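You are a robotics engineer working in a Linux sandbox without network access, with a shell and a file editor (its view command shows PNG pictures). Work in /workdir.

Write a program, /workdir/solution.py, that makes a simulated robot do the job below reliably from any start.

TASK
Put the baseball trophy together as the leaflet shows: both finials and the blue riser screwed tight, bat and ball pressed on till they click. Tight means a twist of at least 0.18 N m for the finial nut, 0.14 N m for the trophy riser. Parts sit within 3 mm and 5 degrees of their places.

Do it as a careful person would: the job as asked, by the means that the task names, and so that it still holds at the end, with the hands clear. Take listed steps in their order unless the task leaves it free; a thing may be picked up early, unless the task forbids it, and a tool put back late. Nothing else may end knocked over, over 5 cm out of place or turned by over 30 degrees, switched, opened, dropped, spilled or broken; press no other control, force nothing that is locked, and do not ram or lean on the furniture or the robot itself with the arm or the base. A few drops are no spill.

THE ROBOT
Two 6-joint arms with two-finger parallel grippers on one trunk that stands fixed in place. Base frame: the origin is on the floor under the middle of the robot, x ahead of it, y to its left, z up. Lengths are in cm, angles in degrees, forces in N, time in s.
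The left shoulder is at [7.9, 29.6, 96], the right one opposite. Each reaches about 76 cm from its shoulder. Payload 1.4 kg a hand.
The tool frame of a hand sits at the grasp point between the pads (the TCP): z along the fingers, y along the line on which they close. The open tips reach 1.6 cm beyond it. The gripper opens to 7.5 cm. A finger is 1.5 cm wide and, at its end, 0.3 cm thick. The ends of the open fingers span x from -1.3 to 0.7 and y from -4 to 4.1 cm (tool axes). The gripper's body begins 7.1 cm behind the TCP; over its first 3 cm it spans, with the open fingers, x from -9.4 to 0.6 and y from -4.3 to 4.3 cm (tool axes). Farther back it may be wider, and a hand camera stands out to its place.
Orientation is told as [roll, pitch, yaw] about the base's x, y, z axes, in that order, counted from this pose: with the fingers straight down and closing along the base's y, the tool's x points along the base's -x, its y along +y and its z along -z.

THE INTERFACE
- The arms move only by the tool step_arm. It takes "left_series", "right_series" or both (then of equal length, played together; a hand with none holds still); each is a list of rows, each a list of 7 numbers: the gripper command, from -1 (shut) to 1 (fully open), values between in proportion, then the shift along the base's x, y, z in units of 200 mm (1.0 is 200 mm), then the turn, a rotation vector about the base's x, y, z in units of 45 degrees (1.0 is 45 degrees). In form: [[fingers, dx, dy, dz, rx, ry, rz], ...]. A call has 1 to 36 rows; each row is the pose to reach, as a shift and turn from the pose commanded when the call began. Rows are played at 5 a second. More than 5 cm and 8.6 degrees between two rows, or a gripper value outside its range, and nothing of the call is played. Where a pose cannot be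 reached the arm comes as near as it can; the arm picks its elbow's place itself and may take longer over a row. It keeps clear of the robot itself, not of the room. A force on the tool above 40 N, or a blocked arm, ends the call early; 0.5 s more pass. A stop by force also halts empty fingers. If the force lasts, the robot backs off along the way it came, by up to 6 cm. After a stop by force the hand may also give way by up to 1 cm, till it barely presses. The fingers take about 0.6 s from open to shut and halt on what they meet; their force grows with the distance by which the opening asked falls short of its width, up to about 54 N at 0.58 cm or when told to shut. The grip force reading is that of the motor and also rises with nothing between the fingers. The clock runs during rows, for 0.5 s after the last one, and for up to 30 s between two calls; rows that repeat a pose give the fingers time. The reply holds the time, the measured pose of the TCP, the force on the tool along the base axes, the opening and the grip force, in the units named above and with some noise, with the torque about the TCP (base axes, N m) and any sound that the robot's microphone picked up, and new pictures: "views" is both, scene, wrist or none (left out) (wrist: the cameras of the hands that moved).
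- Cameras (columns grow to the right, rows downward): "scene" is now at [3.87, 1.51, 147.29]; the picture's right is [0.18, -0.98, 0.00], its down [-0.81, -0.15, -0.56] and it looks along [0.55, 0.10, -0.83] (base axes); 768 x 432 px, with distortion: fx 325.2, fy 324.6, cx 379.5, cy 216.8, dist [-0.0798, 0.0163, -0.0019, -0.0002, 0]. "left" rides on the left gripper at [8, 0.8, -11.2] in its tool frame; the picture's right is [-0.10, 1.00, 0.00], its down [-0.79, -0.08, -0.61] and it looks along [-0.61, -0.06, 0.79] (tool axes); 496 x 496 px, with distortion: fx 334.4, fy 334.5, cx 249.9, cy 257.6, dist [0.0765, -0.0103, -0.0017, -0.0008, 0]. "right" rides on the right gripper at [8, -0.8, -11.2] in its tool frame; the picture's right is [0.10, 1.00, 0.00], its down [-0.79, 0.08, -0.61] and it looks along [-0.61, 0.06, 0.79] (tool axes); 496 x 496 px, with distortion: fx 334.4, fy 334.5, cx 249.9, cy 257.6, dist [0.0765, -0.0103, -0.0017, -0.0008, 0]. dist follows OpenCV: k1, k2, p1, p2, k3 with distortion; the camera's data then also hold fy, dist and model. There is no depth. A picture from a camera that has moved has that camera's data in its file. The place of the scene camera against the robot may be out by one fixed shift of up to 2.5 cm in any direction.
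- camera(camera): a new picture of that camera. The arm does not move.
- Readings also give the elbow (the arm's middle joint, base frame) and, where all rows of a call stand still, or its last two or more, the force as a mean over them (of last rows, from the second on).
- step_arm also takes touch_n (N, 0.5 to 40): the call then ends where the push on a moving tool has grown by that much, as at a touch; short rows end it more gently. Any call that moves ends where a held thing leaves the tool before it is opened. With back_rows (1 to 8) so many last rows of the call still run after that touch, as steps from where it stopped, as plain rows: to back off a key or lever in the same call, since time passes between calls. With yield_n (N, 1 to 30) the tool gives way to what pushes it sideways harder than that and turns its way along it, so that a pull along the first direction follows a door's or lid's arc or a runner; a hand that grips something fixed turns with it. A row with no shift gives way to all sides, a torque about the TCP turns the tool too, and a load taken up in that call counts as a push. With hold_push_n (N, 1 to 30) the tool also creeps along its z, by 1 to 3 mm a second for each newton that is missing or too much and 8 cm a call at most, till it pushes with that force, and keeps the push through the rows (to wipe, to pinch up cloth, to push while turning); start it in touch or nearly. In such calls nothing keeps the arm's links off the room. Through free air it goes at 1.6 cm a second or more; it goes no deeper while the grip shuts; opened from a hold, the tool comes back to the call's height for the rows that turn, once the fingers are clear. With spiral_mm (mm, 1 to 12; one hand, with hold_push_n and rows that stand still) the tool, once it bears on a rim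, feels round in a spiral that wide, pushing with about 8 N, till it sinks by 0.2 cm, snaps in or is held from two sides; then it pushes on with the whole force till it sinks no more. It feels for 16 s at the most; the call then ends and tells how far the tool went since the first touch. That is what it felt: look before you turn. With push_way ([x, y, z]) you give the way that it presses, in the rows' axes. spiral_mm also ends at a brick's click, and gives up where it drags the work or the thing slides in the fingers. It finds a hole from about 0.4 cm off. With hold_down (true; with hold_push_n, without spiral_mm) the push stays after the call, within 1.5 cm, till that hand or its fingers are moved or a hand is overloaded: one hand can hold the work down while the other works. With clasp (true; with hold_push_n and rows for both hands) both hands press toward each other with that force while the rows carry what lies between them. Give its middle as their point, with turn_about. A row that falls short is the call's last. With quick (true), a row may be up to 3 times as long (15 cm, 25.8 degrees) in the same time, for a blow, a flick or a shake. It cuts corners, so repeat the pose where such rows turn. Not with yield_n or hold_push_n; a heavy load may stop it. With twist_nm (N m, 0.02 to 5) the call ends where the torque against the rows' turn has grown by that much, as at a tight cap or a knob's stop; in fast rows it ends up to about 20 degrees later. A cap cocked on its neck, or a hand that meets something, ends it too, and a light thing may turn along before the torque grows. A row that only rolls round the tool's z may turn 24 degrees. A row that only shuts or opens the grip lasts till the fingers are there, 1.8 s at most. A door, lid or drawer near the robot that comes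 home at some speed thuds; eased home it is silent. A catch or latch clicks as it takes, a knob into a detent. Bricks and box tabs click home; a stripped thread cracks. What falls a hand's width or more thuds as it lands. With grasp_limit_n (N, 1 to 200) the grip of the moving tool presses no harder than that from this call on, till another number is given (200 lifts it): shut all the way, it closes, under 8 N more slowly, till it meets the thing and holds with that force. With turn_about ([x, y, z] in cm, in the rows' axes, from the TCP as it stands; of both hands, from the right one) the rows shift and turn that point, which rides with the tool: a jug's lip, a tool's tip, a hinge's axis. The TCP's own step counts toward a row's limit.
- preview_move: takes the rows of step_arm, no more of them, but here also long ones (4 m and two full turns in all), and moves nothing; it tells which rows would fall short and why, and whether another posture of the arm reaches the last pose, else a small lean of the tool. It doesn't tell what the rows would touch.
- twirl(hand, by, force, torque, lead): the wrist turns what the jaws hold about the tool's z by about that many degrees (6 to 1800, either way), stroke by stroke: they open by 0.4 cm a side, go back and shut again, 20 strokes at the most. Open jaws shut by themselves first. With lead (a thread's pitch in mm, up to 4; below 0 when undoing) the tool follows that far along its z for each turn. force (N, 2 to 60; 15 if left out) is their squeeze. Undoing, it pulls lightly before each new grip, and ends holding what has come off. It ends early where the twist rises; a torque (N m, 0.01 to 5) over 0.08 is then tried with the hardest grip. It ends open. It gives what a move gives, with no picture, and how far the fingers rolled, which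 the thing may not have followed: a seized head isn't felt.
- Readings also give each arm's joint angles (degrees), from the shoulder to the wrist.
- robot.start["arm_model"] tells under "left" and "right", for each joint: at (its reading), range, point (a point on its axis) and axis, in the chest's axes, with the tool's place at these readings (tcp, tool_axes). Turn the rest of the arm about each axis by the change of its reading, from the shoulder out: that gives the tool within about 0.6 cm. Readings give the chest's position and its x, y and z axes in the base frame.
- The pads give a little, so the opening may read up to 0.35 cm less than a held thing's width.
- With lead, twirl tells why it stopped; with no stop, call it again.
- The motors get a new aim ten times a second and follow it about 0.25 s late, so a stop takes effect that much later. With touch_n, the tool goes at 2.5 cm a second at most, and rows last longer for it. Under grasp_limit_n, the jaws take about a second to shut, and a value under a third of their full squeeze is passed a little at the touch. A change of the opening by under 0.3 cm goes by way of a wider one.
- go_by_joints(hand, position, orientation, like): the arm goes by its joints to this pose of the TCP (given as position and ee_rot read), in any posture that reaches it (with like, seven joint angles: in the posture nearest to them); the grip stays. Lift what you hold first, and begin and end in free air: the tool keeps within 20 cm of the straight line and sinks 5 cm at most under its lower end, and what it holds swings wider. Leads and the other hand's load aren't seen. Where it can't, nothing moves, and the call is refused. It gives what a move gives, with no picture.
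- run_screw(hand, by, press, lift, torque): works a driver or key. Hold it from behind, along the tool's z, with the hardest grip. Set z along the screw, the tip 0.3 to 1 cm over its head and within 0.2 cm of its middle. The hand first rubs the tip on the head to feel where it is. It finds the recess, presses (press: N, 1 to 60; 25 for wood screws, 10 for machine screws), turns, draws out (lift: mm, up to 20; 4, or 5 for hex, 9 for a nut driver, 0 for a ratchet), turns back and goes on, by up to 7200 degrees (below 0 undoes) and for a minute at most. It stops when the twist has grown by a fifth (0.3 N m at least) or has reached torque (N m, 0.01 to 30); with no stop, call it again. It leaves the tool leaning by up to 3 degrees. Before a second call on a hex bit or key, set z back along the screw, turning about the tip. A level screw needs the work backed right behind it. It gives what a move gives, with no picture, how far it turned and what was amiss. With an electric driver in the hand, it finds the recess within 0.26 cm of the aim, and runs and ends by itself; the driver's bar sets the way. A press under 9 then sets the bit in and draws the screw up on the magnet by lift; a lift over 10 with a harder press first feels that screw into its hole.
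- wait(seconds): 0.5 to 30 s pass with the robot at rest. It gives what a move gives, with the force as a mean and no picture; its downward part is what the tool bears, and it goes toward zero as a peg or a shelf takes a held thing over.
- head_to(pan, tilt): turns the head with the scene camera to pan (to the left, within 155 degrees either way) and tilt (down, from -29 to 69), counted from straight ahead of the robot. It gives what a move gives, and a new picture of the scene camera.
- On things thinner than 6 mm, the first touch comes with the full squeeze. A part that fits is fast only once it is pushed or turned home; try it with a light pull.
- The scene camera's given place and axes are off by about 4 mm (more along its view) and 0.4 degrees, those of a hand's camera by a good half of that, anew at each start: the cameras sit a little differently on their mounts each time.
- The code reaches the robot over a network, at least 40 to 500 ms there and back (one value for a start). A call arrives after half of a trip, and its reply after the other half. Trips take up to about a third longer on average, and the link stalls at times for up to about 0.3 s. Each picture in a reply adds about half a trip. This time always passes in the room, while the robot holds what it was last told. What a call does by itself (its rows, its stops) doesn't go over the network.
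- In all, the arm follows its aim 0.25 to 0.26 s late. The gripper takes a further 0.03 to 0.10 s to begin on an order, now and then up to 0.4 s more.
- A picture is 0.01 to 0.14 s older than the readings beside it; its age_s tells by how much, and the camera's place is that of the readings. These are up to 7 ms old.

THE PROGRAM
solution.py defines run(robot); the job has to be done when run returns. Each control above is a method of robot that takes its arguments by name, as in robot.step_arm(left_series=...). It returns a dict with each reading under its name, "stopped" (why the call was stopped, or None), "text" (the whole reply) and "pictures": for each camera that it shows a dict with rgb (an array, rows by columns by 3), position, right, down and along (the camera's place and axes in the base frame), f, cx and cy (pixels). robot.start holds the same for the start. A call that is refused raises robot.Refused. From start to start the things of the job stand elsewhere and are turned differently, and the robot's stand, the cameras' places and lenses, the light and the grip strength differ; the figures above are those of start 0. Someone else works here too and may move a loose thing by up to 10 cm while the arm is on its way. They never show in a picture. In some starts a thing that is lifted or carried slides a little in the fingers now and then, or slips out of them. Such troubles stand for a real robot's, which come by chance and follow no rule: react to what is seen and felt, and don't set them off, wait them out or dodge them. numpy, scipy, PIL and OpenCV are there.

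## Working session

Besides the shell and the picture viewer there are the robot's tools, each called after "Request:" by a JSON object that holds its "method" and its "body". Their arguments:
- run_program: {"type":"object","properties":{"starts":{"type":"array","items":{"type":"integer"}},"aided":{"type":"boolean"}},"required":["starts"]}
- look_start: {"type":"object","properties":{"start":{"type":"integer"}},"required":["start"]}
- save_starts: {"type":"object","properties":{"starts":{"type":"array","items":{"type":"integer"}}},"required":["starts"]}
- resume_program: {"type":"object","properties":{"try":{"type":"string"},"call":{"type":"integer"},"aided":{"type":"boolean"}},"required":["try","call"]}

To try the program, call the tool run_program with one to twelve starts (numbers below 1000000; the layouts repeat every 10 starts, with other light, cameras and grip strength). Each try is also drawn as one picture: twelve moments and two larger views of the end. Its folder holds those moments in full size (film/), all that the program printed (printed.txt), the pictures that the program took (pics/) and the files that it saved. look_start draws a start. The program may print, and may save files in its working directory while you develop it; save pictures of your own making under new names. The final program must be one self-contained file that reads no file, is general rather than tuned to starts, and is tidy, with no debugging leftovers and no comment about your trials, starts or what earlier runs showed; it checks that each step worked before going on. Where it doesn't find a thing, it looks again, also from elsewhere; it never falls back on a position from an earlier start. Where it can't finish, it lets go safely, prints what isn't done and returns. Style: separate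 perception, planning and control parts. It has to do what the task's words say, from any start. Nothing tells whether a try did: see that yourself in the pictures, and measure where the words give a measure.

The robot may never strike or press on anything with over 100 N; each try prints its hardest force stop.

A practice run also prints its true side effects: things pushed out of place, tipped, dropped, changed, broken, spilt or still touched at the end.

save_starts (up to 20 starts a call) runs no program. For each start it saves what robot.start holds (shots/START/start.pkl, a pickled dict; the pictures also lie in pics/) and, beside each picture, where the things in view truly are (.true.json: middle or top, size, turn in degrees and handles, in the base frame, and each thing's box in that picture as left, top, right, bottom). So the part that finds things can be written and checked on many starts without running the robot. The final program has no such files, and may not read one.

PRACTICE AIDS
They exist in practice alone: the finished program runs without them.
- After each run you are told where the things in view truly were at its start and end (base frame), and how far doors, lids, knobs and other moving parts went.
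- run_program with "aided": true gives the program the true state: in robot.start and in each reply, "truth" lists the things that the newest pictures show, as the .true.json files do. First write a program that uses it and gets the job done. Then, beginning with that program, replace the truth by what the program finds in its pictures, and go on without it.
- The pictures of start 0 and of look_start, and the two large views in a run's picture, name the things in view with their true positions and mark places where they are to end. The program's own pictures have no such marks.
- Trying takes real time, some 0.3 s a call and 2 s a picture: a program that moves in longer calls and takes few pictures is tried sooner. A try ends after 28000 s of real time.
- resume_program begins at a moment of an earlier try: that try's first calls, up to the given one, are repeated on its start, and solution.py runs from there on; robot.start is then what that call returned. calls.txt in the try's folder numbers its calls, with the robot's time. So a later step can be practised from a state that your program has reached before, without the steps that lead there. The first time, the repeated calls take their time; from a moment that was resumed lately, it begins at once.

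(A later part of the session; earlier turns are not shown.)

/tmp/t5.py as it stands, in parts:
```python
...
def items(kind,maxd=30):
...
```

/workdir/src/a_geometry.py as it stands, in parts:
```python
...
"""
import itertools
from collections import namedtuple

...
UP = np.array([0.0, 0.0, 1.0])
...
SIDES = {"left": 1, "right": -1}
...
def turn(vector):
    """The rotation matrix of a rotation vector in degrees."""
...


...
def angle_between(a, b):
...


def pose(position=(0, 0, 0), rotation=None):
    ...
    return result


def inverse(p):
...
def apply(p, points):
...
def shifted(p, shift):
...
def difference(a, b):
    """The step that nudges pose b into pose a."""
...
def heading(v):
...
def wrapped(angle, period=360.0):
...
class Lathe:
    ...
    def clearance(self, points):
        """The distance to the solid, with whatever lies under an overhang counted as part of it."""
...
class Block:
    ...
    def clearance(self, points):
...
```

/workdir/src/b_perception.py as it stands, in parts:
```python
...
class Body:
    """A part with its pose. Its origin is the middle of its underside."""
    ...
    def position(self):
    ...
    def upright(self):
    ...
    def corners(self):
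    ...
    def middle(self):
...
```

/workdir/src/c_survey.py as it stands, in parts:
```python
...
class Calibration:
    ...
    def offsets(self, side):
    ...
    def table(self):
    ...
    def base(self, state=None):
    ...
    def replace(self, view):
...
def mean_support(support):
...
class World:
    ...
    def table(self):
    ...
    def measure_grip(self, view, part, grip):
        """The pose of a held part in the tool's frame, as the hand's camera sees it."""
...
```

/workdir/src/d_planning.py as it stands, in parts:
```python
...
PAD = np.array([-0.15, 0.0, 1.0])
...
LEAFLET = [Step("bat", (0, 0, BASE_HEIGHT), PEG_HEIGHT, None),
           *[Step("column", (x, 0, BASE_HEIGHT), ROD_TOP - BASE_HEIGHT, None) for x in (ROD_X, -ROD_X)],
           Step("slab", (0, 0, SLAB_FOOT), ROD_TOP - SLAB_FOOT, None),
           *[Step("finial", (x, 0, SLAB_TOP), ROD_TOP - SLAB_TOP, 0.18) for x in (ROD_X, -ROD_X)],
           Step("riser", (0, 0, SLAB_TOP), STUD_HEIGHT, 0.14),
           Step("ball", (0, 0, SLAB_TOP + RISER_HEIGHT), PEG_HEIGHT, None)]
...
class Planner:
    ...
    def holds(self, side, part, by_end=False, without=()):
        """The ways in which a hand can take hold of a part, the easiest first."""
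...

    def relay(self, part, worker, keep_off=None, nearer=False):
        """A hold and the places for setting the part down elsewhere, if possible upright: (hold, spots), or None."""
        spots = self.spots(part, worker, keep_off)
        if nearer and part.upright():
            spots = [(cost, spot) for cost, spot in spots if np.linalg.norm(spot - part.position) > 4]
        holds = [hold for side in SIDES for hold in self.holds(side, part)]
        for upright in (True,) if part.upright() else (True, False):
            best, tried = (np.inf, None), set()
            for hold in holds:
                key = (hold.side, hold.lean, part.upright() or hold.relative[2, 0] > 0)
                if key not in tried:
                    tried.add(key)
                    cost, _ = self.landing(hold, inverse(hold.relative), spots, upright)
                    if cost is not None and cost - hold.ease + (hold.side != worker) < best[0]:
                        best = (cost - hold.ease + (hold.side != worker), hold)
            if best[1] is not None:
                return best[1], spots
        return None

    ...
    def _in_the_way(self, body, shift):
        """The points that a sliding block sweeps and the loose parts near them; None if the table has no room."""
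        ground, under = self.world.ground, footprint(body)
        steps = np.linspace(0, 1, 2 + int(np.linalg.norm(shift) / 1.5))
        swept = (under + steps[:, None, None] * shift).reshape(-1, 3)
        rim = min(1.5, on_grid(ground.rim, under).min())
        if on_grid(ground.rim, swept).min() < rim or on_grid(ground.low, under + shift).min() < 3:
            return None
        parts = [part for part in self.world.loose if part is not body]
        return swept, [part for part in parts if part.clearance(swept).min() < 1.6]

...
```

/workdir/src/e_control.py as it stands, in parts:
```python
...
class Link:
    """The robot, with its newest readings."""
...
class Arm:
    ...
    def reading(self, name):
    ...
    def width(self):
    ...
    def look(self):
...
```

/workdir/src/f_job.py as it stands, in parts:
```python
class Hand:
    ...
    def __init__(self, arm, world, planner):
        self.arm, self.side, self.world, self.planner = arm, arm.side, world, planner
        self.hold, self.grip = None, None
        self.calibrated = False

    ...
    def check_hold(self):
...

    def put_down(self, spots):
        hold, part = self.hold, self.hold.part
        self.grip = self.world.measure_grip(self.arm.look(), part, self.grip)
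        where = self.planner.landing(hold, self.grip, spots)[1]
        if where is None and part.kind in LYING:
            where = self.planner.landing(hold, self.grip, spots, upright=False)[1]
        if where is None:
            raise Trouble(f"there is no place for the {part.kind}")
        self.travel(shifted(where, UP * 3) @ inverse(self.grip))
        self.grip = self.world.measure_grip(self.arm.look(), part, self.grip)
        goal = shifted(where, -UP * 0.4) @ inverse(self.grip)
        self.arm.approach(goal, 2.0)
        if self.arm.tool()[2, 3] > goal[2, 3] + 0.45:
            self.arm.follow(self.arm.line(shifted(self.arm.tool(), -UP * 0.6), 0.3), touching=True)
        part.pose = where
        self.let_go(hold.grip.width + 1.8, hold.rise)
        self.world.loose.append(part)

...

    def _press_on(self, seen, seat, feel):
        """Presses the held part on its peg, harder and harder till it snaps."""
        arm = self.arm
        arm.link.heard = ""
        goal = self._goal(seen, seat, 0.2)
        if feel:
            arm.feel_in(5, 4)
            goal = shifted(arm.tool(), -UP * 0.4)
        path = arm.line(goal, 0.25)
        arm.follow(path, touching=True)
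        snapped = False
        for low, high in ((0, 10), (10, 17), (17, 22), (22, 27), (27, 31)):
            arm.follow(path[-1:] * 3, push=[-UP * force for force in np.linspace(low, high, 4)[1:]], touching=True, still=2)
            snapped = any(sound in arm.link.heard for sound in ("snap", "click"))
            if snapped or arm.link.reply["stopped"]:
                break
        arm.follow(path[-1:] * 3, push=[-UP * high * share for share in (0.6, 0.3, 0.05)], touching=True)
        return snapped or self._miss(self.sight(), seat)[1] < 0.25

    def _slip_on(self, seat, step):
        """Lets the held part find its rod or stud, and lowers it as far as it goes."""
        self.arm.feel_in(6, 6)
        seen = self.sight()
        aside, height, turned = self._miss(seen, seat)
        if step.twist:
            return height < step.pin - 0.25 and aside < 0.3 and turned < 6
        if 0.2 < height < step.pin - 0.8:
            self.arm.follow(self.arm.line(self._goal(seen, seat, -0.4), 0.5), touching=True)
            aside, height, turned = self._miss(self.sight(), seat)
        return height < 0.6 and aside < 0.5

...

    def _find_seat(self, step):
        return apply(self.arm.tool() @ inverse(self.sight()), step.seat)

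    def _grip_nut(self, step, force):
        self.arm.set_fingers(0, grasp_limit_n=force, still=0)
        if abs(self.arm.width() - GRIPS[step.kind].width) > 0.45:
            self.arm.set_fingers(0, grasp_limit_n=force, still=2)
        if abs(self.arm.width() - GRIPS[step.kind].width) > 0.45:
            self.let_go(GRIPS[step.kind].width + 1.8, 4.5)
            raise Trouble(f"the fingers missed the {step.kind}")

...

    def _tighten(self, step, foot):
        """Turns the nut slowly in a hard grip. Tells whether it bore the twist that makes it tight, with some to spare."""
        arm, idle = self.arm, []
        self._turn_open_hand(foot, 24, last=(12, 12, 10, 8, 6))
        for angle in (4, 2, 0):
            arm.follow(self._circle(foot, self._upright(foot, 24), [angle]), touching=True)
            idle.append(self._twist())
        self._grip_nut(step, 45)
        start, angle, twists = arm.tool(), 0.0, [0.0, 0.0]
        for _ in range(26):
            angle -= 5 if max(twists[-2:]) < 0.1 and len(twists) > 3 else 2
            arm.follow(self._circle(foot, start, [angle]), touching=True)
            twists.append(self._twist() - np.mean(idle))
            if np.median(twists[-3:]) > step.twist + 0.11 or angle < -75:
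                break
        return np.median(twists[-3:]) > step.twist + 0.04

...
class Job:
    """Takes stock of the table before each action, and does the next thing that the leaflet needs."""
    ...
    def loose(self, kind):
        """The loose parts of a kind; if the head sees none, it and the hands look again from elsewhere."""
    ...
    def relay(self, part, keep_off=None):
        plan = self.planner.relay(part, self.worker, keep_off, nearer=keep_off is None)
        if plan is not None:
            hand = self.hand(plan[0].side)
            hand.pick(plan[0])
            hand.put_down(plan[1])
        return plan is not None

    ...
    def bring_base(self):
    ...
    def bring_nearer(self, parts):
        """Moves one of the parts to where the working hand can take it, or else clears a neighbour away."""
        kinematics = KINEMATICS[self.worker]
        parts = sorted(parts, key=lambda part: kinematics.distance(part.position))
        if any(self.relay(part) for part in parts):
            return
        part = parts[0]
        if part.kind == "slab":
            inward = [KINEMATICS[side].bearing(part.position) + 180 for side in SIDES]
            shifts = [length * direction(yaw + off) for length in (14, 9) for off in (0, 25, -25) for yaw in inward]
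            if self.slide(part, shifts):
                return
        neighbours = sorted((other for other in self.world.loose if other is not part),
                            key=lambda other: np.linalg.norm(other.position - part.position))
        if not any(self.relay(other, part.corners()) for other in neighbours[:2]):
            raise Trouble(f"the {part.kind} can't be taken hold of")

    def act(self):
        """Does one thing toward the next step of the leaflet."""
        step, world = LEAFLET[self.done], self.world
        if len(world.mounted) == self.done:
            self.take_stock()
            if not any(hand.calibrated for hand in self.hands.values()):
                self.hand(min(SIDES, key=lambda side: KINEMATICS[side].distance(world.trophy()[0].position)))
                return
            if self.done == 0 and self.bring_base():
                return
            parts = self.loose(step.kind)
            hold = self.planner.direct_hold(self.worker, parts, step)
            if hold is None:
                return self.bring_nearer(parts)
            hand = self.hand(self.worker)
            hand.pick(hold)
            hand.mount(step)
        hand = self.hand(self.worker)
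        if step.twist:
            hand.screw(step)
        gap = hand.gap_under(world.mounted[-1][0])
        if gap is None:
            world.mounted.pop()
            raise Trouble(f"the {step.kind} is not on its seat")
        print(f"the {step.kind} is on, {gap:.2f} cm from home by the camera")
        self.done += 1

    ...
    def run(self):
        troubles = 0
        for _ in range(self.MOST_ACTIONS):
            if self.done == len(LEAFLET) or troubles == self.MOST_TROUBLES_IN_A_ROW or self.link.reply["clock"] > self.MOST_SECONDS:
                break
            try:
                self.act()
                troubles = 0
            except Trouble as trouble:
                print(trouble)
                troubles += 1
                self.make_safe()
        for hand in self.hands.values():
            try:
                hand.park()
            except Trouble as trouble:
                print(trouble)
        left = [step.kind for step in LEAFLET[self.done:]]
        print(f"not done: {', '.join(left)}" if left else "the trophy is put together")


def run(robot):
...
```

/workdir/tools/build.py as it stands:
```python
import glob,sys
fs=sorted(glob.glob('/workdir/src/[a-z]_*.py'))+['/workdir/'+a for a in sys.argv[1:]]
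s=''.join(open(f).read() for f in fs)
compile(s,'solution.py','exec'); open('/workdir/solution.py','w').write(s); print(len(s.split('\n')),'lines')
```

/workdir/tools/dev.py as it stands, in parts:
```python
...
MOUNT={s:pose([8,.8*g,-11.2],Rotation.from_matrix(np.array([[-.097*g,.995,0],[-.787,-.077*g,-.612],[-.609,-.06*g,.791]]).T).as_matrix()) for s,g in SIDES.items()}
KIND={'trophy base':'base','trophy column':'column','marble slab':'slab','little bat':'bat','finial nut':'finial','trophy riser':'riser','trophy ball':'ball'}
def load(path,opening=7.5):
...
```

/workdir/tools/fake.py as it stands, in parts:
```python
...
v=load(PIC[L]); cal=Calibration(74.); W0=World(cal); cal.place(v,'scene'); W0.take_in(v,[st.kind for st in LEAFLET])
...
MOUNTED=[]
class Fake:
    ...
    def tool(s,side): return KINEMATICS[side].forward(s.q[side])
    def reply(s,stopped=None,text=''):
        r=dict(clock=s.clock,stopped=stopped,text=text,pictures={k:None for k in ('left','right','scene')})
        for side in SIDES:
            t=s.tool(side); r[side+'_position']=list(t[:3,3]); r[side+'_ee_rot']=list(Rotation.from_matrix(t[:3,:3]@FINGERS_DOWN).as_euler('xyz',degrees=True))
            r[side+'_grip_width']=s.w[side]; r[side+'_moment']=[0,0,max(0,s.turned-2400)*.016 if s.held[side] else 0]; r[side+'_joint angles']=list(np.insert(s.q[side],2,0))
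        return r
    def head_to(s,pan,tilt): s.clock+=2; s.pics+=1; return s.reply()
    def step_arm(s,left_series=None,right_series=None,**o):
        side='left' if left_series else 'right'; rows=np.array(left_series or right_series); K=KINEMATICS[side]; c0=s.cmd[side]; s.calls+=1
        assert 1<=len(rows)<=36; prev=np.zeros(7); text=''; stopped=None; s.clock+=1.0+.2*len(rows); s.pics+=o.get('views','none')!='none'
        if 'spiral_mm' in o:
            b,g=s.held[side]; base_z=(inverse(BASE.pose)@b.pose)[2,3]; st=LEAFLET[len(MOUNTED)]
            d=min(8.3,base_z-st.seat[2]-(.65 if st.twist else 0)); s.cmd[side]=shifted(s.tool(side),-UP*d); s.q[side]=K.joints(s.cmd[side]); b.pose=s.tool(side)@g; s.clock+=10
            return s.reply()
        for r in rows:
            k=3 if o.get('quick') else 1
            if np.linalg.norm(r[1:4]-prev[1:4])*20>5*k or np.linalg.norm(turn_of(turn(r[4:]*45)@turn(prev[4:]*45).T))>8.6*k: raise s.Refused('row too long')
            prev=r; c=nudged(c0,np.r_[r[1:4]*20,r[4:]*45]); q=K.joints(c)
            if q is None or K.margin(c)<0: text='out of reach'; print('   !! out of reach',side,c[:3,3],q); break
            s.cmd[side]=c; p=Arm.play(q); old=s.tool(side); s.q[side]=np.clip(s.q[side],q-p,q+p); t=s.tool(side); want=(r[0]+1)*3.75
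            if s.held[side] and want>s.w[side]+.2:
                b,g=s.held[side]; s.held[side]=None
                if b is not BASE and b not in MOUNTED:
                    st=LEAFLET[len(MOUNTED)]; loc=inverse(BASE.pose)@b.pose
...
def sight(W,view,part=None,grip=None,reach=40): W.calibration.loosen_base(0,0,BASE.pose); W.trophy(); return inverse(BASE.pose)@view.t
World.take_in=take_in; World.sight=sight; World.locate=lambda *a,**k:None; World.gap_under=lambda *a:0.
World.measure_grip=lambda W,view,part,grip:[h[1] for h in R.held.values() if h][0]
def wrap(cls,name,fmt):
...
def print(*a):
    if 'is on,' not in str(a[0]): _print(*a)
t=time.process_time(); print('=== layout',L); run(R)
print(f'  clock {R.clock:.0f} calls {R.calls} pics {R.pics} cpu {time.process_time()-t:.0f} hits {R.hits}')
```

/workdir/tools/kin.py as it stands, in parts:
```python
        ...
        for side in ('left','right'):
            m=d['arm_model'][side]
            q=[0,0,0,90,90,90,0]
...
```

```bash
cd /workdir; python3 - <<'EOF'
s=open('tools/fake.py').read()
s=s.replace("t=time.process_time(); print('=== layout',L); run(R)","Job.MOST_ACTIONS=int(os.environ.get('N',24)); t=time.process_time(); print('=== layout',L); J=Job(R); J.run()")
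s+="""
if J.done<8: print('base',BASE.position[:2],heading(BASE.pose[:,0]),[(b.kind,b.position[:2].round()) for b in T if b not in MOUNTED])
"""
open('tools/fake.py','w').write(s)
EOF
for l in 0 1 2 3 4; do (timeout 250 python3 tools/fake.py $l > view/f$l.txt 2>&1; timeout 250 python3 tools/fake.py $((l+5)) > view/f$((l+5)).txt 2>&1) & if (( l % 2 )); then wait; fi; done; wait; cat view/f?.txt | grep -v "^  *[0-9]* put_down" | cut -c1-200
```

```text
=== layout 0
     53 pick left ball [42.  8.] lean 16 ease 5.3
     91 pick left column [51. 22.] lean 16 ease 5.3
    138 slide left base by [-14.   9.] to [42. 22.] lean 24
    164 pick left bat [46.  1.] lean 16 ease 5.3
    215 pick left column [54. 36.] lean 16 ease 5.3
    276 pick left column [45. 34.] lean 16 ease 3.9
    338 pick left slab [68. 35.] lean 32 ease 4.3
    398 pick left finial [40. -5.] lean 16 ease 5.3
    603 pick left finial [ 46. -15.] lean 32 ease 4.8
    827 pick right riser [ 70. -12.] lean 45 ease 4.2
    869 pick left riser [44.  4.] lean 16 ease 5.3
   1069 pick left ball [48. 44.] lean 16 ease 5.3
the trophy is put together
  clock 1099 calls 420 pics 109 cpu 15 hits {('slab', 5, 'finial'), ('base', 6, 'finial'), ('slab', 5, None), ('base', 5, 'finial'), ('slab', 6, None), ('slab', 6, 'finial')}
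=== layout 1
     56 pick right finial [ 49. -16.] lean 16 ease 5.0
    102 slide right base by [  3. -15.] to [ 42. -29.] lean 16
    129 pick right bat [32.  4.] lean 16 ease 5.3
    181 pick right column [46.  0.] lean 24 ease 5.1
    247 pick right column [47. 19.] lean 39 ease 4.5
    288 pick right column [42. -2.] lean 24 ease 5.1
    369 pick left slab [60. 14.] lean 24 ease 4.7
    409 pick right slab [46. -6.] lean 16 ease 4.2
    464 pick right finial [ 50. -38.] lean 16 ease 5.0
    669 pick right finial [ 56. -22.] lean 8 ease 4.3
    874 pick right riser [41.  9.] lean 16 ease 5.3
   1076 pick right ball [ 61. -33.] lean 24 ease 4.9
the trophy is put together
  clock 1107 calls 422 pics 109 cpu 16 hits {('slab', 5, None), ('slab', 5, 'finial'), ('slab', 6, None), ('slab', 6, 'finial')}
=== layout 2
     70 pick right finial [47.  0.] lean 16 ease 4.2
    111 pick right finial [47.  0.] lean 16 ease 4.5
    153 pick right ball [ 51. -16.] lean 16 ease 5.3
    192 pick right column [52. -6.] lean 16 ease 5.3
    230 pick right riser [ 40. -16.] lean 16 ease 5.3
    289 slide right base by [ -5. -41.] to [ 42. -26.] lean 39
    313 pick left bat [48. 32.] lean 16 ease 5.0
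    354 pick right bat [42. -2.] lean 16 ease 5.3
    401 pick right column [ 46. -46.] lean 24 ease 5.1
    462 pick left column [45. 38.] lean 16 ease 5.3
    502 pick right column [42. -2.] lean 16 ease 5.3
    564 pick left slab [62. 25.] lean 24 ease 4.4
    604 pick right slab [44. -2.] lean 16 ease 4.1
    662 pick right finial [ 50. -40.] lean 16 ease 5.3
    865 pick right finial [ 63. -12.] lean 32 ease 4.8
   1069 pick right riser [ 40. -36.] lean 32 ease 3.1
   1270 pick right ball [ 58. -32.] lean 16 ease 4.8
the trophy is put together
  clock 1301 calls 492 pics 134 cpu 22 hits {('slab', 6, 'finial'), ('slab', 5, None), ('slab', 6, None), ('finial', 0, 'by finial'), ('slab', 5, 'finial')}
=== layout 3
     66 pick right finial [ 44. -12.] lean 16 ease 4.5
    105 pick right bat [ 48. -14.] lean 16 ease 5.3
    143 pick right riser [ 34. -15.] lean 16 ease 5.3
    191 slide right base by [ -6. -18.] to [ 37. -19.] lean 16
    216 pick right bat [ 48. -38.] lean 16 ease 5.3
    267 pick right column [33.  2.] lean 24 ease 5.1
    332 pick right column [50. 16.] lean 39 ease 4.5
    373 pick right column [40.  0.] lean 24 ease 5.1
    435 pick left slab [66. 26.] lean 32 ease 4.3
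    477 pick right slab [42.  6.] lean 16 ease 4.0
    534 pick right finial [ 46. -28.] lean 16 ease 5.2
    736 pick right finial [ 51. -20.] lean 24 ease 4.3
    936 pick right riser [ 40. -44.] lean 16 ease 5.3
   1138 pick right ball [ 58. -23.] lean 16 ease 5.3
the trophy is put together
  clock 1170 calls 447 pics 119 cpu 21 hits {('slab', 6, 'finial'), ('slab', 5, None), ('slab', 6, None), ('slab', 5, 'finial')}
Traceback (most recent call last):
  File "/workdir/tools/fake.py", line 9, in <module>
    v=load(PIC[L]); cal=Calibration(74.); W0=World(cal); cal.place(v,'scene'); W0.take_in(v,[st.kind for st in LEAFLET])
                                                                               ~~~~~~~~~~^^^^^^^^^^^^^^^^^^^^^^^^^^^^^^^
  File "/workdir/src/c_survey.py", line 371, in take_in
    self._find_trophy(survey)
    ~~~~~~~~~~~~~~~~~^^^^^^^^
  File "/workdir/src/c_survey.py", line 326, in _find_trophy
    raise Trouble("the trophy's base is not in sight")
Trouble: the trophy's base is not in sight
=== layout 5
     58 pick right finial [ 30. -23.] lean 16 ease 5.3
    103 slide right base by [ 0. -7.] to [ 37. -17.] lean 16
    130 pick right bat [44.  5.] lean 16 ease 4.6
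    184 pick right column [50.  2.] lean 24 ease 5.1
    248 pick right column [34.  4.] lean 24 ease 5.1
    327 pick left slab [60. 19.] lean 24 ease 4.9
    367 pick right slab [38.  6.] lean 16 ease 4.2
    424 pick right finial [ 44. -40.] lean 16 ease 5.3
    625 pick right ball [ 46. -29.] lean 16 ease 5.2
    662 pick right ball [ 46. -28.] lean 16 ease 5.2
    697 pick right ball [ 46. -28.] lean 16 ease 5.2
    733 pick right ball [ 46. -28.] lean 16 ease 5.2
    769 pick right ball [ 46. -28.] lean 16 ease 5.2
    805 pick right ball [ 46. -28.] lean 16 ease 5.2
    841 pick right ball [ 46. -28.] lean 16 ease 5.2
    876 pick right ball [ 46. -28.] lean 16 ease 5.2
    912 pick right ball [ 46. -28.] lean 16 ease 5.2
    948 pick right ball [ 46. -28.] lean 16 ease 5.2
    984 pick right ball [ 46. -28.] lean 16 ease 5.2
   1020 pick right ball [ 46. -28.] lean 16 ease 5.2
   1055 pick right ball [ 46. -28.] lean 16 ease 5.2
   1091 pick right ball [ 46. -28.] lean 16 ease 5.2
   1127 pick right ball [ 46. -28.] lean 16 ease 5.2
not done: finial, riser, ball
  clock 1144 calls 431 pics 145 cpu 35 hits {('slab', 5, 'finial'), ('slab', 5, None)}
base [ 36.68 -17.04] -136.0 [('finial', array([ 45., -18.])), ('ball', array([ 46., -28.])), ('base', array([ 37., -17.])), ('riser', array([ 34., -38.]))]
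=== layout 6
     52 pick left slab [38. 31.] lean 16 ease 5.3
     99 slide left base by [-8.  4.] to [42. 21.] lean 16
    125 pick left bat [42.  1.] lean 16 ease 5.3
    174 pick left column [44. 45.] lean 16 ease 5.3
    237 pick left column [38.  8.] lean 16 ease 4.8
    300 pick left slab [58. 38.] lean 16 ease 5.3
    361 pick left finial [ 49. -16.] lean 32 ease 3.6
    567 pick left finial [35. 14.] lean 45 ease 2.5
    610 pick left finial [38.  4.] lean 16 ease 5.3
    814 pick left riser [43. -7.] lean 16 ease 5.3
   1034 pick right ball [ 55. -20.] lean 16 ease 5.3
   1074 pick left ball [38. -2.] lean 16 ease 5.3
the trophy is put together
  clock 1104 calls 420 pics 109 cpu 16 hits {('finial', 0, 'by base'), ('base', 6, 'finial'), ('table', 4, 'finial'), ('slab', 5, None), ('slab', 6, 'finial'), ('slab', 6, None), ('slab', 5, 'finial')
=== layout 7
     72 pick right finial [ 56. -18.] lean 16 ease 5.3
    110 pick right bat [40. -4.] lean 16 ease 5.3
    168 slide right base by [-14. -40.] to [ 44. -38.] lean 45
    193 pick right bat [ 54. -46.] lean 16 ease 5.0
    246 pick right column [40. 25.] lean 45 ease 4.3
    286 pick right column [ 50. -16.] lean 16 ease 5.3
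    351 pick right column [49. 23.] lean 49 ease 3.5
    391 pick right column [ 50. -16.] lean 16 ease 5.3
    452 pick left slab [59. 26.] lean 49 ease 3.7
    496 pick right slab [ 52. -18.] lean 16 ease 4.8
    553 pick right finial [46. -7.] lean 16 ease 5.3
    754 pick right finial [ 58. -40.] lean 16 ease 4.5
    958 pick right riser [45.  9.] lean 16 ease 5.2
   1160 pick right ball [ 66. -28.] lean 32 ease 4.6
the trophy is put together
  clock 1191 calls 451 pics 119 cpu 17 hits {('slab', 6, None), ('slab', 5, 'finial'), ('slab', 6, 'finial'), ('slab', 5, None)}
=== layout 8
     47 pick left bat [43. 17.] lean 16 ease 5.3
     93 slide left base by [-11.   6.] to [42. 21.] lean 16
    117 pick left bat [48. 46.] lean 16 ease 5.3
    169 pick left column [58. 30.] lean 16 ease 5.2
    230 pick left column [53. 36.] lean 16 ease 5.3
    293 pick left slab [72. 38.] lean 45 ease 4.1
    330 pick left slab [50. 44.] lean 16 ease 5.2
    404 pick right finial [60. -8.] lean 24 ease 5.0
    446 pick left finial [42.  4.] lean 16 ease 5.3
    648 pick right finial [ 58. -23.] lean 16 ease 5.3
    689 pick left finial [42.  4.] lean 16 ease 5.3
    893 pick left riser [50. -2.] lean 16 ease 5.3
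   1095 pick right ball [ 48. -21.] lean 16 ease 5.3
   1135 pick left ball [44.  2.] lean 16 ease 5.3
the trophy is put together
  clock 1165 calls 446 pics 119 cpu 17 hits {('slab', 5, None), ('slab', 6, None), ('base', 5, 'finial'), ('slab', 5, 'finial'), ('slab', 6, 'finial'), ('base', 6, 'finial')}
=== layout 9
     52 pick left bat [42. 18.] lean 16 ease 5.3
     90 pick left slab [54. 24.] lean 24 ease 4.4
    128 pick left column [42. 26.] lean 16 ease 5.3
    176 slide left base by [-17.  15.] to [42. 26.] lean 32
    200 pick left bat [50. 40.] lean 16 ease 5.3
    251 pick left column [43.  8.] lean 16 ease 5.3
    311 pick left column [44. 46.] lean 16 ease 5.3
    371 pick left slab [62. 38.] lean 24 ease 4.8
    432 pick left finial [52. -6.] lean 24 ease 4.2
    637 pick left finial [52. -6.] lean 32 ease 4.8
    845 pick left riser [ 56. -10.] lean 39 ease 3.8
    887 pick left riser [46.  8.] lean 16 ease 5.3
   1105 pick right ball [ 50. -26.] lean 16 ease 5.3
   1145 pick left ball [44.  4.] lean 16 ease 5.3
the trophy is put together
  clock 1175 calls 448 pics 119 cpu 22 hits {('base', 5, 'finial'), ('base', 6, 'finial'), ('finial', 4, 'by finial'), ('riser', 6, 'by riser'), ('slab', 5, 'finial'), ('slab', 5, None), ('slab', 6, '
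```

```bash
cd /workdir; python3 - <<'EOF'
import re
def sub(f,a,b,n=1):
    s=open(f).read(); assert s.count(a)>=1,(f,a); open(f,'w').write(s.replace(a,b) if n==0 else s.replace(a,b,n))
P='src/d_planning.py'; J='src/f_job.py'
sub(P,'''    def relay(self, part, worker, keep_off=None, nearer=False):
        """A hold and the places for setting the part down elsewhere, if possible upright: (hold, spots), or None."""
        spots = self.spots(part, worker, keep_off)
        if nearer and part.upright():
''','''    def hemmed_in(self):
        """The loose parts that would be hard to take once the trophy has grown beside them."""
        world, built = self.world, self.world.mounted
        near = [part for part in world.loose if world.base.clearance(part.corners()).min() < 7]
        stuck = []
        for part in near:
            before = LEAFLET[:max(k for k, step in enumerate(LEAFLET) if step.kind == part.kind)]
            world.mounted = [(Body(step.kind, pose()), pose(step.seat)) for step in before]
            if not any(hold.ease > 2.8 for side in SIDES for hold in self.holds(side, part, without=world.loose)):
                stuck.append(part)
        world.mounted = built
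        return stuck

    def relay(self, part, worker, keep_off=None):
        """A hold and the places for setting the part down elsewhere, if possible upright: (hold, spots), or None."""
        spots = self.spots(part, worker, keep_off)
        if part.upright():
''')
sub(J,"self.worker, keep_off, nearer=keep_off is None)","self.worker, keep_off)")
sub(J,'''        neighbours = sorted((other for other in self.world.loose if other is not part),
                            key=lambda other: np.linalg.norm(other.position - part.position))
        if not any(self.relay(other, part.corners()) for other in neighbours[:2]):''','''        neighbours = [other for other in self.world.loose if other is not part and part.clearance(other.corners()).min() < 7]
        if not any(self.relay(other, part.corners()) for other in neighbours):''')
sub(J,'''            if self.done == 0 and self.bring_base():
''','''            if self.done == 0 and (self.bring_base() or any(map(self.relay, self.planner.hemmed_in()))):
''')
sub(J,"        self.hold, self.grip = None, None\n","        self.hold, self.grip, self.view = None, None, None\n")
sub(J,'''    def put_down(self, spots):
        hold, part = self.hold, self.hold.part
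        self.grip = self.world.measure_grip(self.arm.look(), part, self.grip)
''','''    def _review_grip(self):
        with contextlib.suppress(Trouble):
            self.grip = self.world.measure_grip(self.arm.look(), self.hold.part, self.grip)
        self.check_hold()

    def put_down(self, spots):
        hold, part = self.hold, self.hold.part
        self._review_grip()
''')
sub(J,'''inverse(self.grip))
        self.grip = self.world.measure_grip(self.arm.look(), part, self.grip)
        goal = shifted(where''','''inverse(self.grip))
        self._review_grip()
        goal = shifted(where''')
sub('src/a_geometry.py',"import itertools\n","import contextlib\nimport itertools\n")
EOF
cat > tools/trace.py <<'EOF'


# ---- test harness: watchdog and trace
import os, pickle, sys, threading, time, traceback
np.set_printoptions(precision=2, suppress=True, linewidth=220)
_LIMIT, _MOST_TROUBLES = 2700, 8
_T0 = time.time()
_timer = threading.Timer(_LIMIT + 400, lambda: os._exit(3)); _timer.daemon = True; _timer.start()
_S = dict(calls=0, truth={}, job=None, troubles=0, fit=None, pic=None)
_LOG, _CALLS = [], []
_KIND = {'trophy base': 'base', 'trophy column': 'column', 'marble slab': 'slab', 'little bat': 'bat', 'finial nut': 'finial', 'trophy riser': 'riser', 'trophy ball': 'ball'}
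_F = open('trace.txt', 'w')
class _Stop(BaseException): pass
def _t(*a):
    job = _S['job']
    print(f"{_S['calls']:4d} {job.link.reply['clock'] if job else 0:6.1f}", *a, file=_F, flush=True)
_call = Link.call
def _traced_call(self, control, **k):
    if time.time() - _T0 > _LIMIT: raise _Stop('time')
    r = _call(self, control, **k); _S['calls'] += 1
    new = control == 'head_to' or k.get('views', 'none') != 'none'
    if new:
        _S['pic'] = _S['calls']; _S['truth'] = [t for t in r.get('truth') or [] if t['name'] in _KIND]
    side = 'left' if 'left_series' in k else 'right'
    _CALLS.append((_S['calls'], control, {a: b for a, b in k.items()}, {a: b for a, b in r.items() if a not in ('pictures', 'arm_model')}))
    if r['stopped'] or 'heard' in r['text'] or 'out of reach' in r['text']:
        _t('   !', r['stopped'] or '', ' '.join(l for l in r['text'].splitlines() if 'heard' in l or 'out of reach' in l)[:200], 'F', r[side + '_force'], 'M', r[side + '_moment'])
    return r
Link.call = _traced_call
def _true(kind, near):
    c = [t for t in _S['truth'] if _KIND[t['name']] == kind]
    return min(c, key=lambda t: np.linalg.norm(np.array(t['centre']) - near)) if c else None
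def _err(b):
    t = _true(b.kind, b.middle())
    return '?' if t is None else f"{np.array(t['centre'][:2]) - b.middle()[:2]}" + (f" tilt {t['tilt']}" if t.get('tilt', 0) > 3 else '')
_fit = fit
def fit(views, bodies, unknowns, *a, **k):
    s = _fit(views, bodies, unknowns, *a, **k); _S.setdefault('sup', []).append(round(mean_support(s), 2)); return s
def _wrap(cls, name, after=None, before=None):
    f = getattr(cls, name)
    def g(s, *a, **k):
        if before: _t(before(s, *a))
        if cls is World: _S['sup'] = []
        t0 = time.process_time(); r = None
        try: r = f(s, *a, **k)
        except Trouble as e:
            if cls is World: _t(f'   {name} FAILED', _S['sup'])
            raise
        finally:
            if cls is World and a and isinstance(a[0], View):
                held = [x for x in a[1:2] if isinstance(x, Body)]
                if name == 'measure_grip' and r is not None: a[1].pose = a[0].tool() @ r
                _LOG.append(dict(pic=_S['pic'], what=name, side=a[0].source[0], pose=a[0].pose.copy(), mount=a[0].mount, opening=a[0].opening, truth=_S['truth'], part=[(b.kind, b.pose.copy()) for b in held],
                                 trophy=[(b.kind, b.pose.copy()) for b in ([s.base] + [m[0] for m in s.mounted] if s.base else [])], loose=[(b.kind, b.pose.copy()) for b in s.loose], state=s.calibration.state.copy()))
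        if after:
            try: _t(after(s, r, *a), *([f'[{time.process_time() - t0:.1f}s]'] if time.process_time() - t0 > 2 else []))
            except Exception as e: _t('trace error', name, repr(e))
        return r
    setattr(cls, name, g)
def _g(grip): return f'{grip[:3, 3]} axis {grip[:3, 2]}'
_wrap(World, 'take_in', lambda s, r, v, w: f"  stock table {s.table():.2f} base {s.base.position[:2]} {heading(s.base.pose[:, 0]):.0f} e{_err(s.trophy()[0])} {_S['sup']} " + ' '.join(f"{b.kind[:3]}{'' if b.upright() else 'LYING'}{b.position[:2].round()}e{_err(b)}" for b in s.loose) + (' MISSING' if len(s.loose) < len(w) else ''))
_wrap(World, 'measure_grip', lambda s, r, v, p, g: f"   grip {_g(r)} moved {difference(r, g)[:3]} {angle_between(r[:3, 2], g[:3, 2]):.1f} {_S['sup']}")
_wrap(World, 'sight', lambda s, r, v, *a: f"   sight {_S['sup']} base e{_err(s.trophy()[0])} table {s.table():.2f} off {s.calibration.offsets(v.source[0])}")
_wrap(World, 'locate', lambda s, r, v, p: f"   locate {p.kind} {p.position} e{_err(p)} {_S['sup']}")
_wrap(World, 'gap_under', lambda s, r, v, p: f"   gap {r} {_S['sup']} true {_true(p.kind, p.middle())}")
_wrap(Planner, 'station', lambda s, r: f'station {r}')
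_wrap(Hand, 'take', lambda s, r, h: f"  taken width {s.arm.width()} grip {_g(s.grip)}", lambda s, h: f"TAKE {s.side} {h.part.kind} {h.part.position[:2]} lean {h.lean} ease {h.ease:.1f} spread {h.grip.spread}")
_wrap(Hand, 'put_down', lambda s, r, p: f"  put {s.world.loose[-1].position}", lambda s, p: 'PUT DOWN')
_wrap(Hand, 'slide', lambda s, r, p: f"  slid to {p.hold.part.position}", lambda s, p: f'SLIDE {p.hold.part.kind} by {p.shift}')
_wrap(Hand, 'mount', None, lambda s, st: f'MOUNT {st.kind}')
_wrap(Hand, 'screw', None, lambda s, st: f'SCREW {st.kind}')
_wrap(Hand, 'calibrate', None, lambda s: f'CALIBRATE {s.side}')
def _true_miss(s, seat):
    b = _true('base', np.zeros(3)); p = _true(s.hold.part.kind, s.arm.tool()[:3, 3])
    if b is None or p is None: return ''
    yaw = heading(s.world.base.pose[:, 0]); yaw += wrapped(b['yaw'] - yaw, 180)
    return f"true {(np.array(p['centre']) - [*b['centre'][:2], 74]) @ turn(UP * yaw) - seat[:3, 3] - UP * Body(s.hold.part.kind, pose()).middle()[2]} tilt {p.get('tilt')}"
_wrap(Hand, '_miss', lambda s, r, seen, seat: f"  miss {(seen @ s.grip)[:3, 3] - seat[:3, 3]} {r[2]:.1f} {_true_miss(s, seat)}")
_wrap(Hand, '_press_on', lambda s, r, *a: f'  pressed {r}')
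_wrap(Hand, '_slip_on', lambda s, r, *a: f'  slipped on {r}')
_wrap(Hand, '_grip_nut', lambda s, r, st, f: f"   nut {f} width {s.arm.width()} at {apply(s.arm.tool(), PAD)} M {s.arm.reading('moment')}")
_wrap(Hand, '_find_seat', lambda s, r, st: f"  seat {r} true {(_true(st.kind, r) or {}).get('centre')} tilt {(_true(st.kind, r) or {}).get('tilt')}")
_wrap(Hand, '_tighten', lambda s, r, *a: f"  tighten {r} {np.array([c[3][s.side + '_moment'][2] for c in _CALLS[_S['mark']:]])}", lambda s, *a: _S.update(mark=len(_CALLS)) or '  tighten')
_wrap(Arm, 'feel_in', lambda s, r, *a: '   feel ' + ' '.join(l for l in s.link.reply['text'].splitlines() if 'spiral' in l or 'touch' in l or 'sank' in l)[:260])
_wrap(Arm, 'settle', lambda s, r, goal, *a: f'   settled {difference(s.tool(), goal)}')
_act = Job.act
def _traced_act(self):
    try: _act(self)
    except Trouble as e:
        _t('TROUBLE', e); _S['troubles'] += 1
        if _S['troubles'] >= _MOST_TROUBLES: raise _Stop('troubles')
        raise
    except Exception:
        _t(traceback.format_exc()); raise
Job.act = _traced_act
def run(robot):
    job = _S['job'] = Job(robot)
    try: job.run()
    except _Stop as e: print('harness stop:', e)
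    finally:
        _t('END done', job.done, f'real {time.time() - _T0:.0f} cpu {time.process_time():.0f}')
        pickle.dump(dict(log=_LOG, calls=_CALLS), open('log.pkl', 'wb'))
EOF
for l in 5 6; do timeout 250 python3 tools/fake.py $l > view/f$l.txt 2>&1 & done; wait; cat view/f[56].txt | grep -v "^  *[0-9]* put_down" | cut -c1-200; python3 - <<'EOF'
import pickle,json
d=pickle.load(open('/workdir/shots/0/start.pkl','rb')); print(d.keys()); print(d['text'][:1500])
print(json.load(open('/workdir/shots/0/pics/000_scene.true.json'))['things'][:4])
EOF
```

```text
=== layout 5
     58 pick right finial [ 30. -23.] lean 16 ease 5.3
    103 slide right base by [ 0. -7.] to [ 37. -17.] lean 16
    129 pick right finial [ 45. -18.] lean 0 ease 2.6
    169 pick right bat [44.  5.] lean 16 ease 4.6
    223 pick right column [50.  2.] lean 24 ease 5.1
    287 pick right column [34.  4.] lean 24 ease 5.1
    366 pick left slab [60. 19.] lean 24 ease 4.9
    406 pick right slab [38.  6.] lean 16 ease 4.2
    463 pick right finial [ 44. -40.] lean 16 ease 5.3
    664 pick right finial [ 50. -20.] lean 16 ease 5.2
    865 pick right riser [ 34. -38.] lean 16 ease 5.3
   1066 pick right ball [ 46. -29.] lean 16 ease 5.2
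the trophy is put together
  clock 1096 calls 419 pics 109 cpu 17 hits {('slab', 6, None), ('slab', 5, 'finial'), ('slab', 6, 'finial'), ('slab', 5, None)}
=== layout 6
     52 pick left slab [38. 31.] lean 16 ease 5.3
     99 slide left base by [-8.  4.] to [42. 21.] lean 16
    126 pick left finial [35. 14.] lean 49 ease 2.4
    167 pick left bat [42.  1.] lean 16 ease 5.3
    217 pick left column [44. 45.] lean 16 ease 5.3
    280 pick left column [38.  8.] lean 16 ease 4.8
    342 pick left slab [58. 38.] lean 16 ease 5.3
    399 pick left finial [48. 36.] lean 16 ease 5.3
    604 pick left finial [ 49. -16.] lean 32 ease 3.6
    811 pick left riser [43. -7.] lean 16 ease 5.3
   1031 pick right ball [ 55. -20.] lean 16 ease 5.3
   1071 pick left ball [38. -2.] lean 16 ease 5.3
the trophy is put together
  clock 1101 calls 419 pics 109 cpu 16 hits {('base', 5, 'finial'), ('base', 0, 'finial'), ('slab', 5, None), ('slab', 6, None), ('slab', 5, 'finial'), ('table', 5, 'finial'), ('base', 6, 'finial'), (
dict_keys(['stopped', 'text', 'clock', 'left_position', 'left_ee_rot', 'left_force', 'left_moment', 'left_grip_width', 'left_gripper_force', 'left_joint angles', 'left_elbow', 'right_position', 'right_ee_rot', 'right_force', 'right_moment', 'right_grip_width', 'right_gripper_force', 'right_joint angles', 'right_elbow', 'chest position', 'chest axes', 'head pan, tilt', 'pictures', 'arm_model'])
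clock: 0.0
left_position: [32.25, 23.35, 96.55]
left_ee_rot: [0.8, -0.6, -0.6]
left_force: [-0.2, -0.5, 0.2]
left_moment: [0.0, 0.01, 0.01]
left_grip_width: 7.51
left_gripper_force: 0.2
left_joint angles: [12.8, 8.7, 0.0, 98.4, 72.5, 90.9, 12.2]
left_elbow: [12.0, 28.75, 122.01]
right_position: [28.35, -43.58, 100.52]
right_ee_rot: [-0.5, 0.3, -0.6]
right_force: [-0.3, -0.1, 0.1]
right_moment: [-0.01, 0.02, 0.01]
right_grip_width: 7.51
right_gripper_force: 0.0
right_joint angles: [-26.6, 6.4, 0.0, 92.2, 81.4, 90.6, -26.0]
right_elbow: [10.42, -32.25, 121.98]
chest position: [0.0, 0.01, 95.99]
chest axes: [[1.0, -0.0002, 0.0], [0.0002, 1.0, 0.0], [0.0, 0.0, 1.0]]
head pan, tilt: [10.1, 55.8]
[{'name': 'trophy base', 'centre': [59.4, 12.3, 81.0], 'size': [18.0, 8.5, 13.9], 'yaw': -102.0, 'tilt': 0, 'foot_top_z': [74.0, 87.9], 'box': [340, 163, 412, 224]}, {'name': 'trophy column', 'centre': [45.0, 34.1, 78.0], 'size': [3.4, 3.4, 8.0], 'yaw': -166.0, 'tilt': 0, 'foot_top_z': [74.0, 82.0], 'box': [273, 217, 292, 240]}, {'name': 'trophy column', 'centre': [51.3, 22.0, 78.0], 'size': [3.4, 3.4, 8.0], 'yaw': 153.0, 'tilt': 0, 'foot_top_z': [74.0, 82.0], 'box': [325, 199, 342, 227]}, {'name': 'marble slab', 'centre': [68.0, 34.7, 75.3], 'size': [16.0, 5.2, 2.6], 'yaw': -88.0, 'tilt': 0, 'foot_top_z': [74.0, 76.6], 'box': [297, 160, 336, 180]}]
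```

```bash
cd /workdir; python3 - <<'EOF'
def sub(f,a,b,n=1):
    s=open(f).read(); assert s.count(a)>=1,(f,a); open(f,'w').write(s.replace(a,b) if n==0 else s.replace(a,b,n))
P='src/d_planning.py'
sub(P,"return swept, [part for part in parts if part.clearance(swept).min() < 1.6]","return swept, [part for part in parts if part.clearance(swept).min() < 1.6 or part.clearance(under + shift).min() < 3.2]")
EOF
for l in 5 6; do timeout 250 python3 tools/fake.py $l > view/f$l.txt 2>&1 & done; wait; cat view/f[56].txt | grep -v "^  *[0-9]* put_down" | cut -c1-200;  sed -i 's/_LIMIT, _MOST_TROUBLES = 2700, 8/_LIMIT, _MOST_TROUBLES = 1500, 4/' tools/trace.py; python3 tools/build.py tools/trace.py
```

```text
=== layout 5
     58 pick right finial [ 30. -23.] lean 16 ease 5.3
     96 pick right finial [ 45. -18.] lean 16 ease 5.3
    142 slide right base by [  2. -10.] to [ 39. -20.] lean 16
    169 pick right bat [44.  5.] lean 16 ease 4.6
    222 pick right column [34.  4.] lean 24 ease 5.1
    285 pick right column [50.  2.] lean 24 ease 5.1
    365 pick left slab [60. 19.] lean 24 ease 4.9
    406 pick right slab [38.  4.] lean 16 ease 4.2
    462 pick right finial [ 44. -40.] lean 16 ease 5.3
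    663 pick right finial [ 54. -22.] lean 16 ease 5.1
    864 pick right riser [ 34. -38.] lean 16 ease 5.3
   1064 pick right ball [ 46. -29.] lean 16 ease 5.0
the trophy is put together
  clock 1094 calls 419 pics 109 cpu 18 hits {('slab', 5, None), ('slab', 5, 'finial'), ('slab', 6, None), ('slab', 6, 'finial')}
=== layout 6
     52 pick left slab [38. 31.] lean 16 ease 5.3
    101 slide left base by [-8. 10.] to [43. 27.] lean 16
    127 pick left bat [42.  1.] lean 16 ease 5.3
    176 pick left column [44. 45.] lean 16 ease 5.3
    238 pick left column [38.  8.] lean 16 ease 5.3
    299 pick left slab [58. 42.] lean 16 ease 5.2
    358 pick left finial [35. 14.] lean 16 ease 5.2
    561 pick left finial [ 49. -16.] lean 32 ease 3.6
    769 pick left riser [43. -7.] lean 16 ease 5.3
    988 pick right ball [ 55. -20.] lean 16 ease 5.3
   1028 pick left ball [38. -2.] lean 16 ease 5.3
the trophy is put together
  clock 1058 calls 405 pics 104 cpu 16 hits {('slab', 6, 'finial'), ('slab', 5, None), ('base', 6, 'finial'), ('slab', 5, 'finial'), ('table', 5, 'finial'), ('base', 5, 'finial'), ('slab', 6, None)}
2210 lines
```

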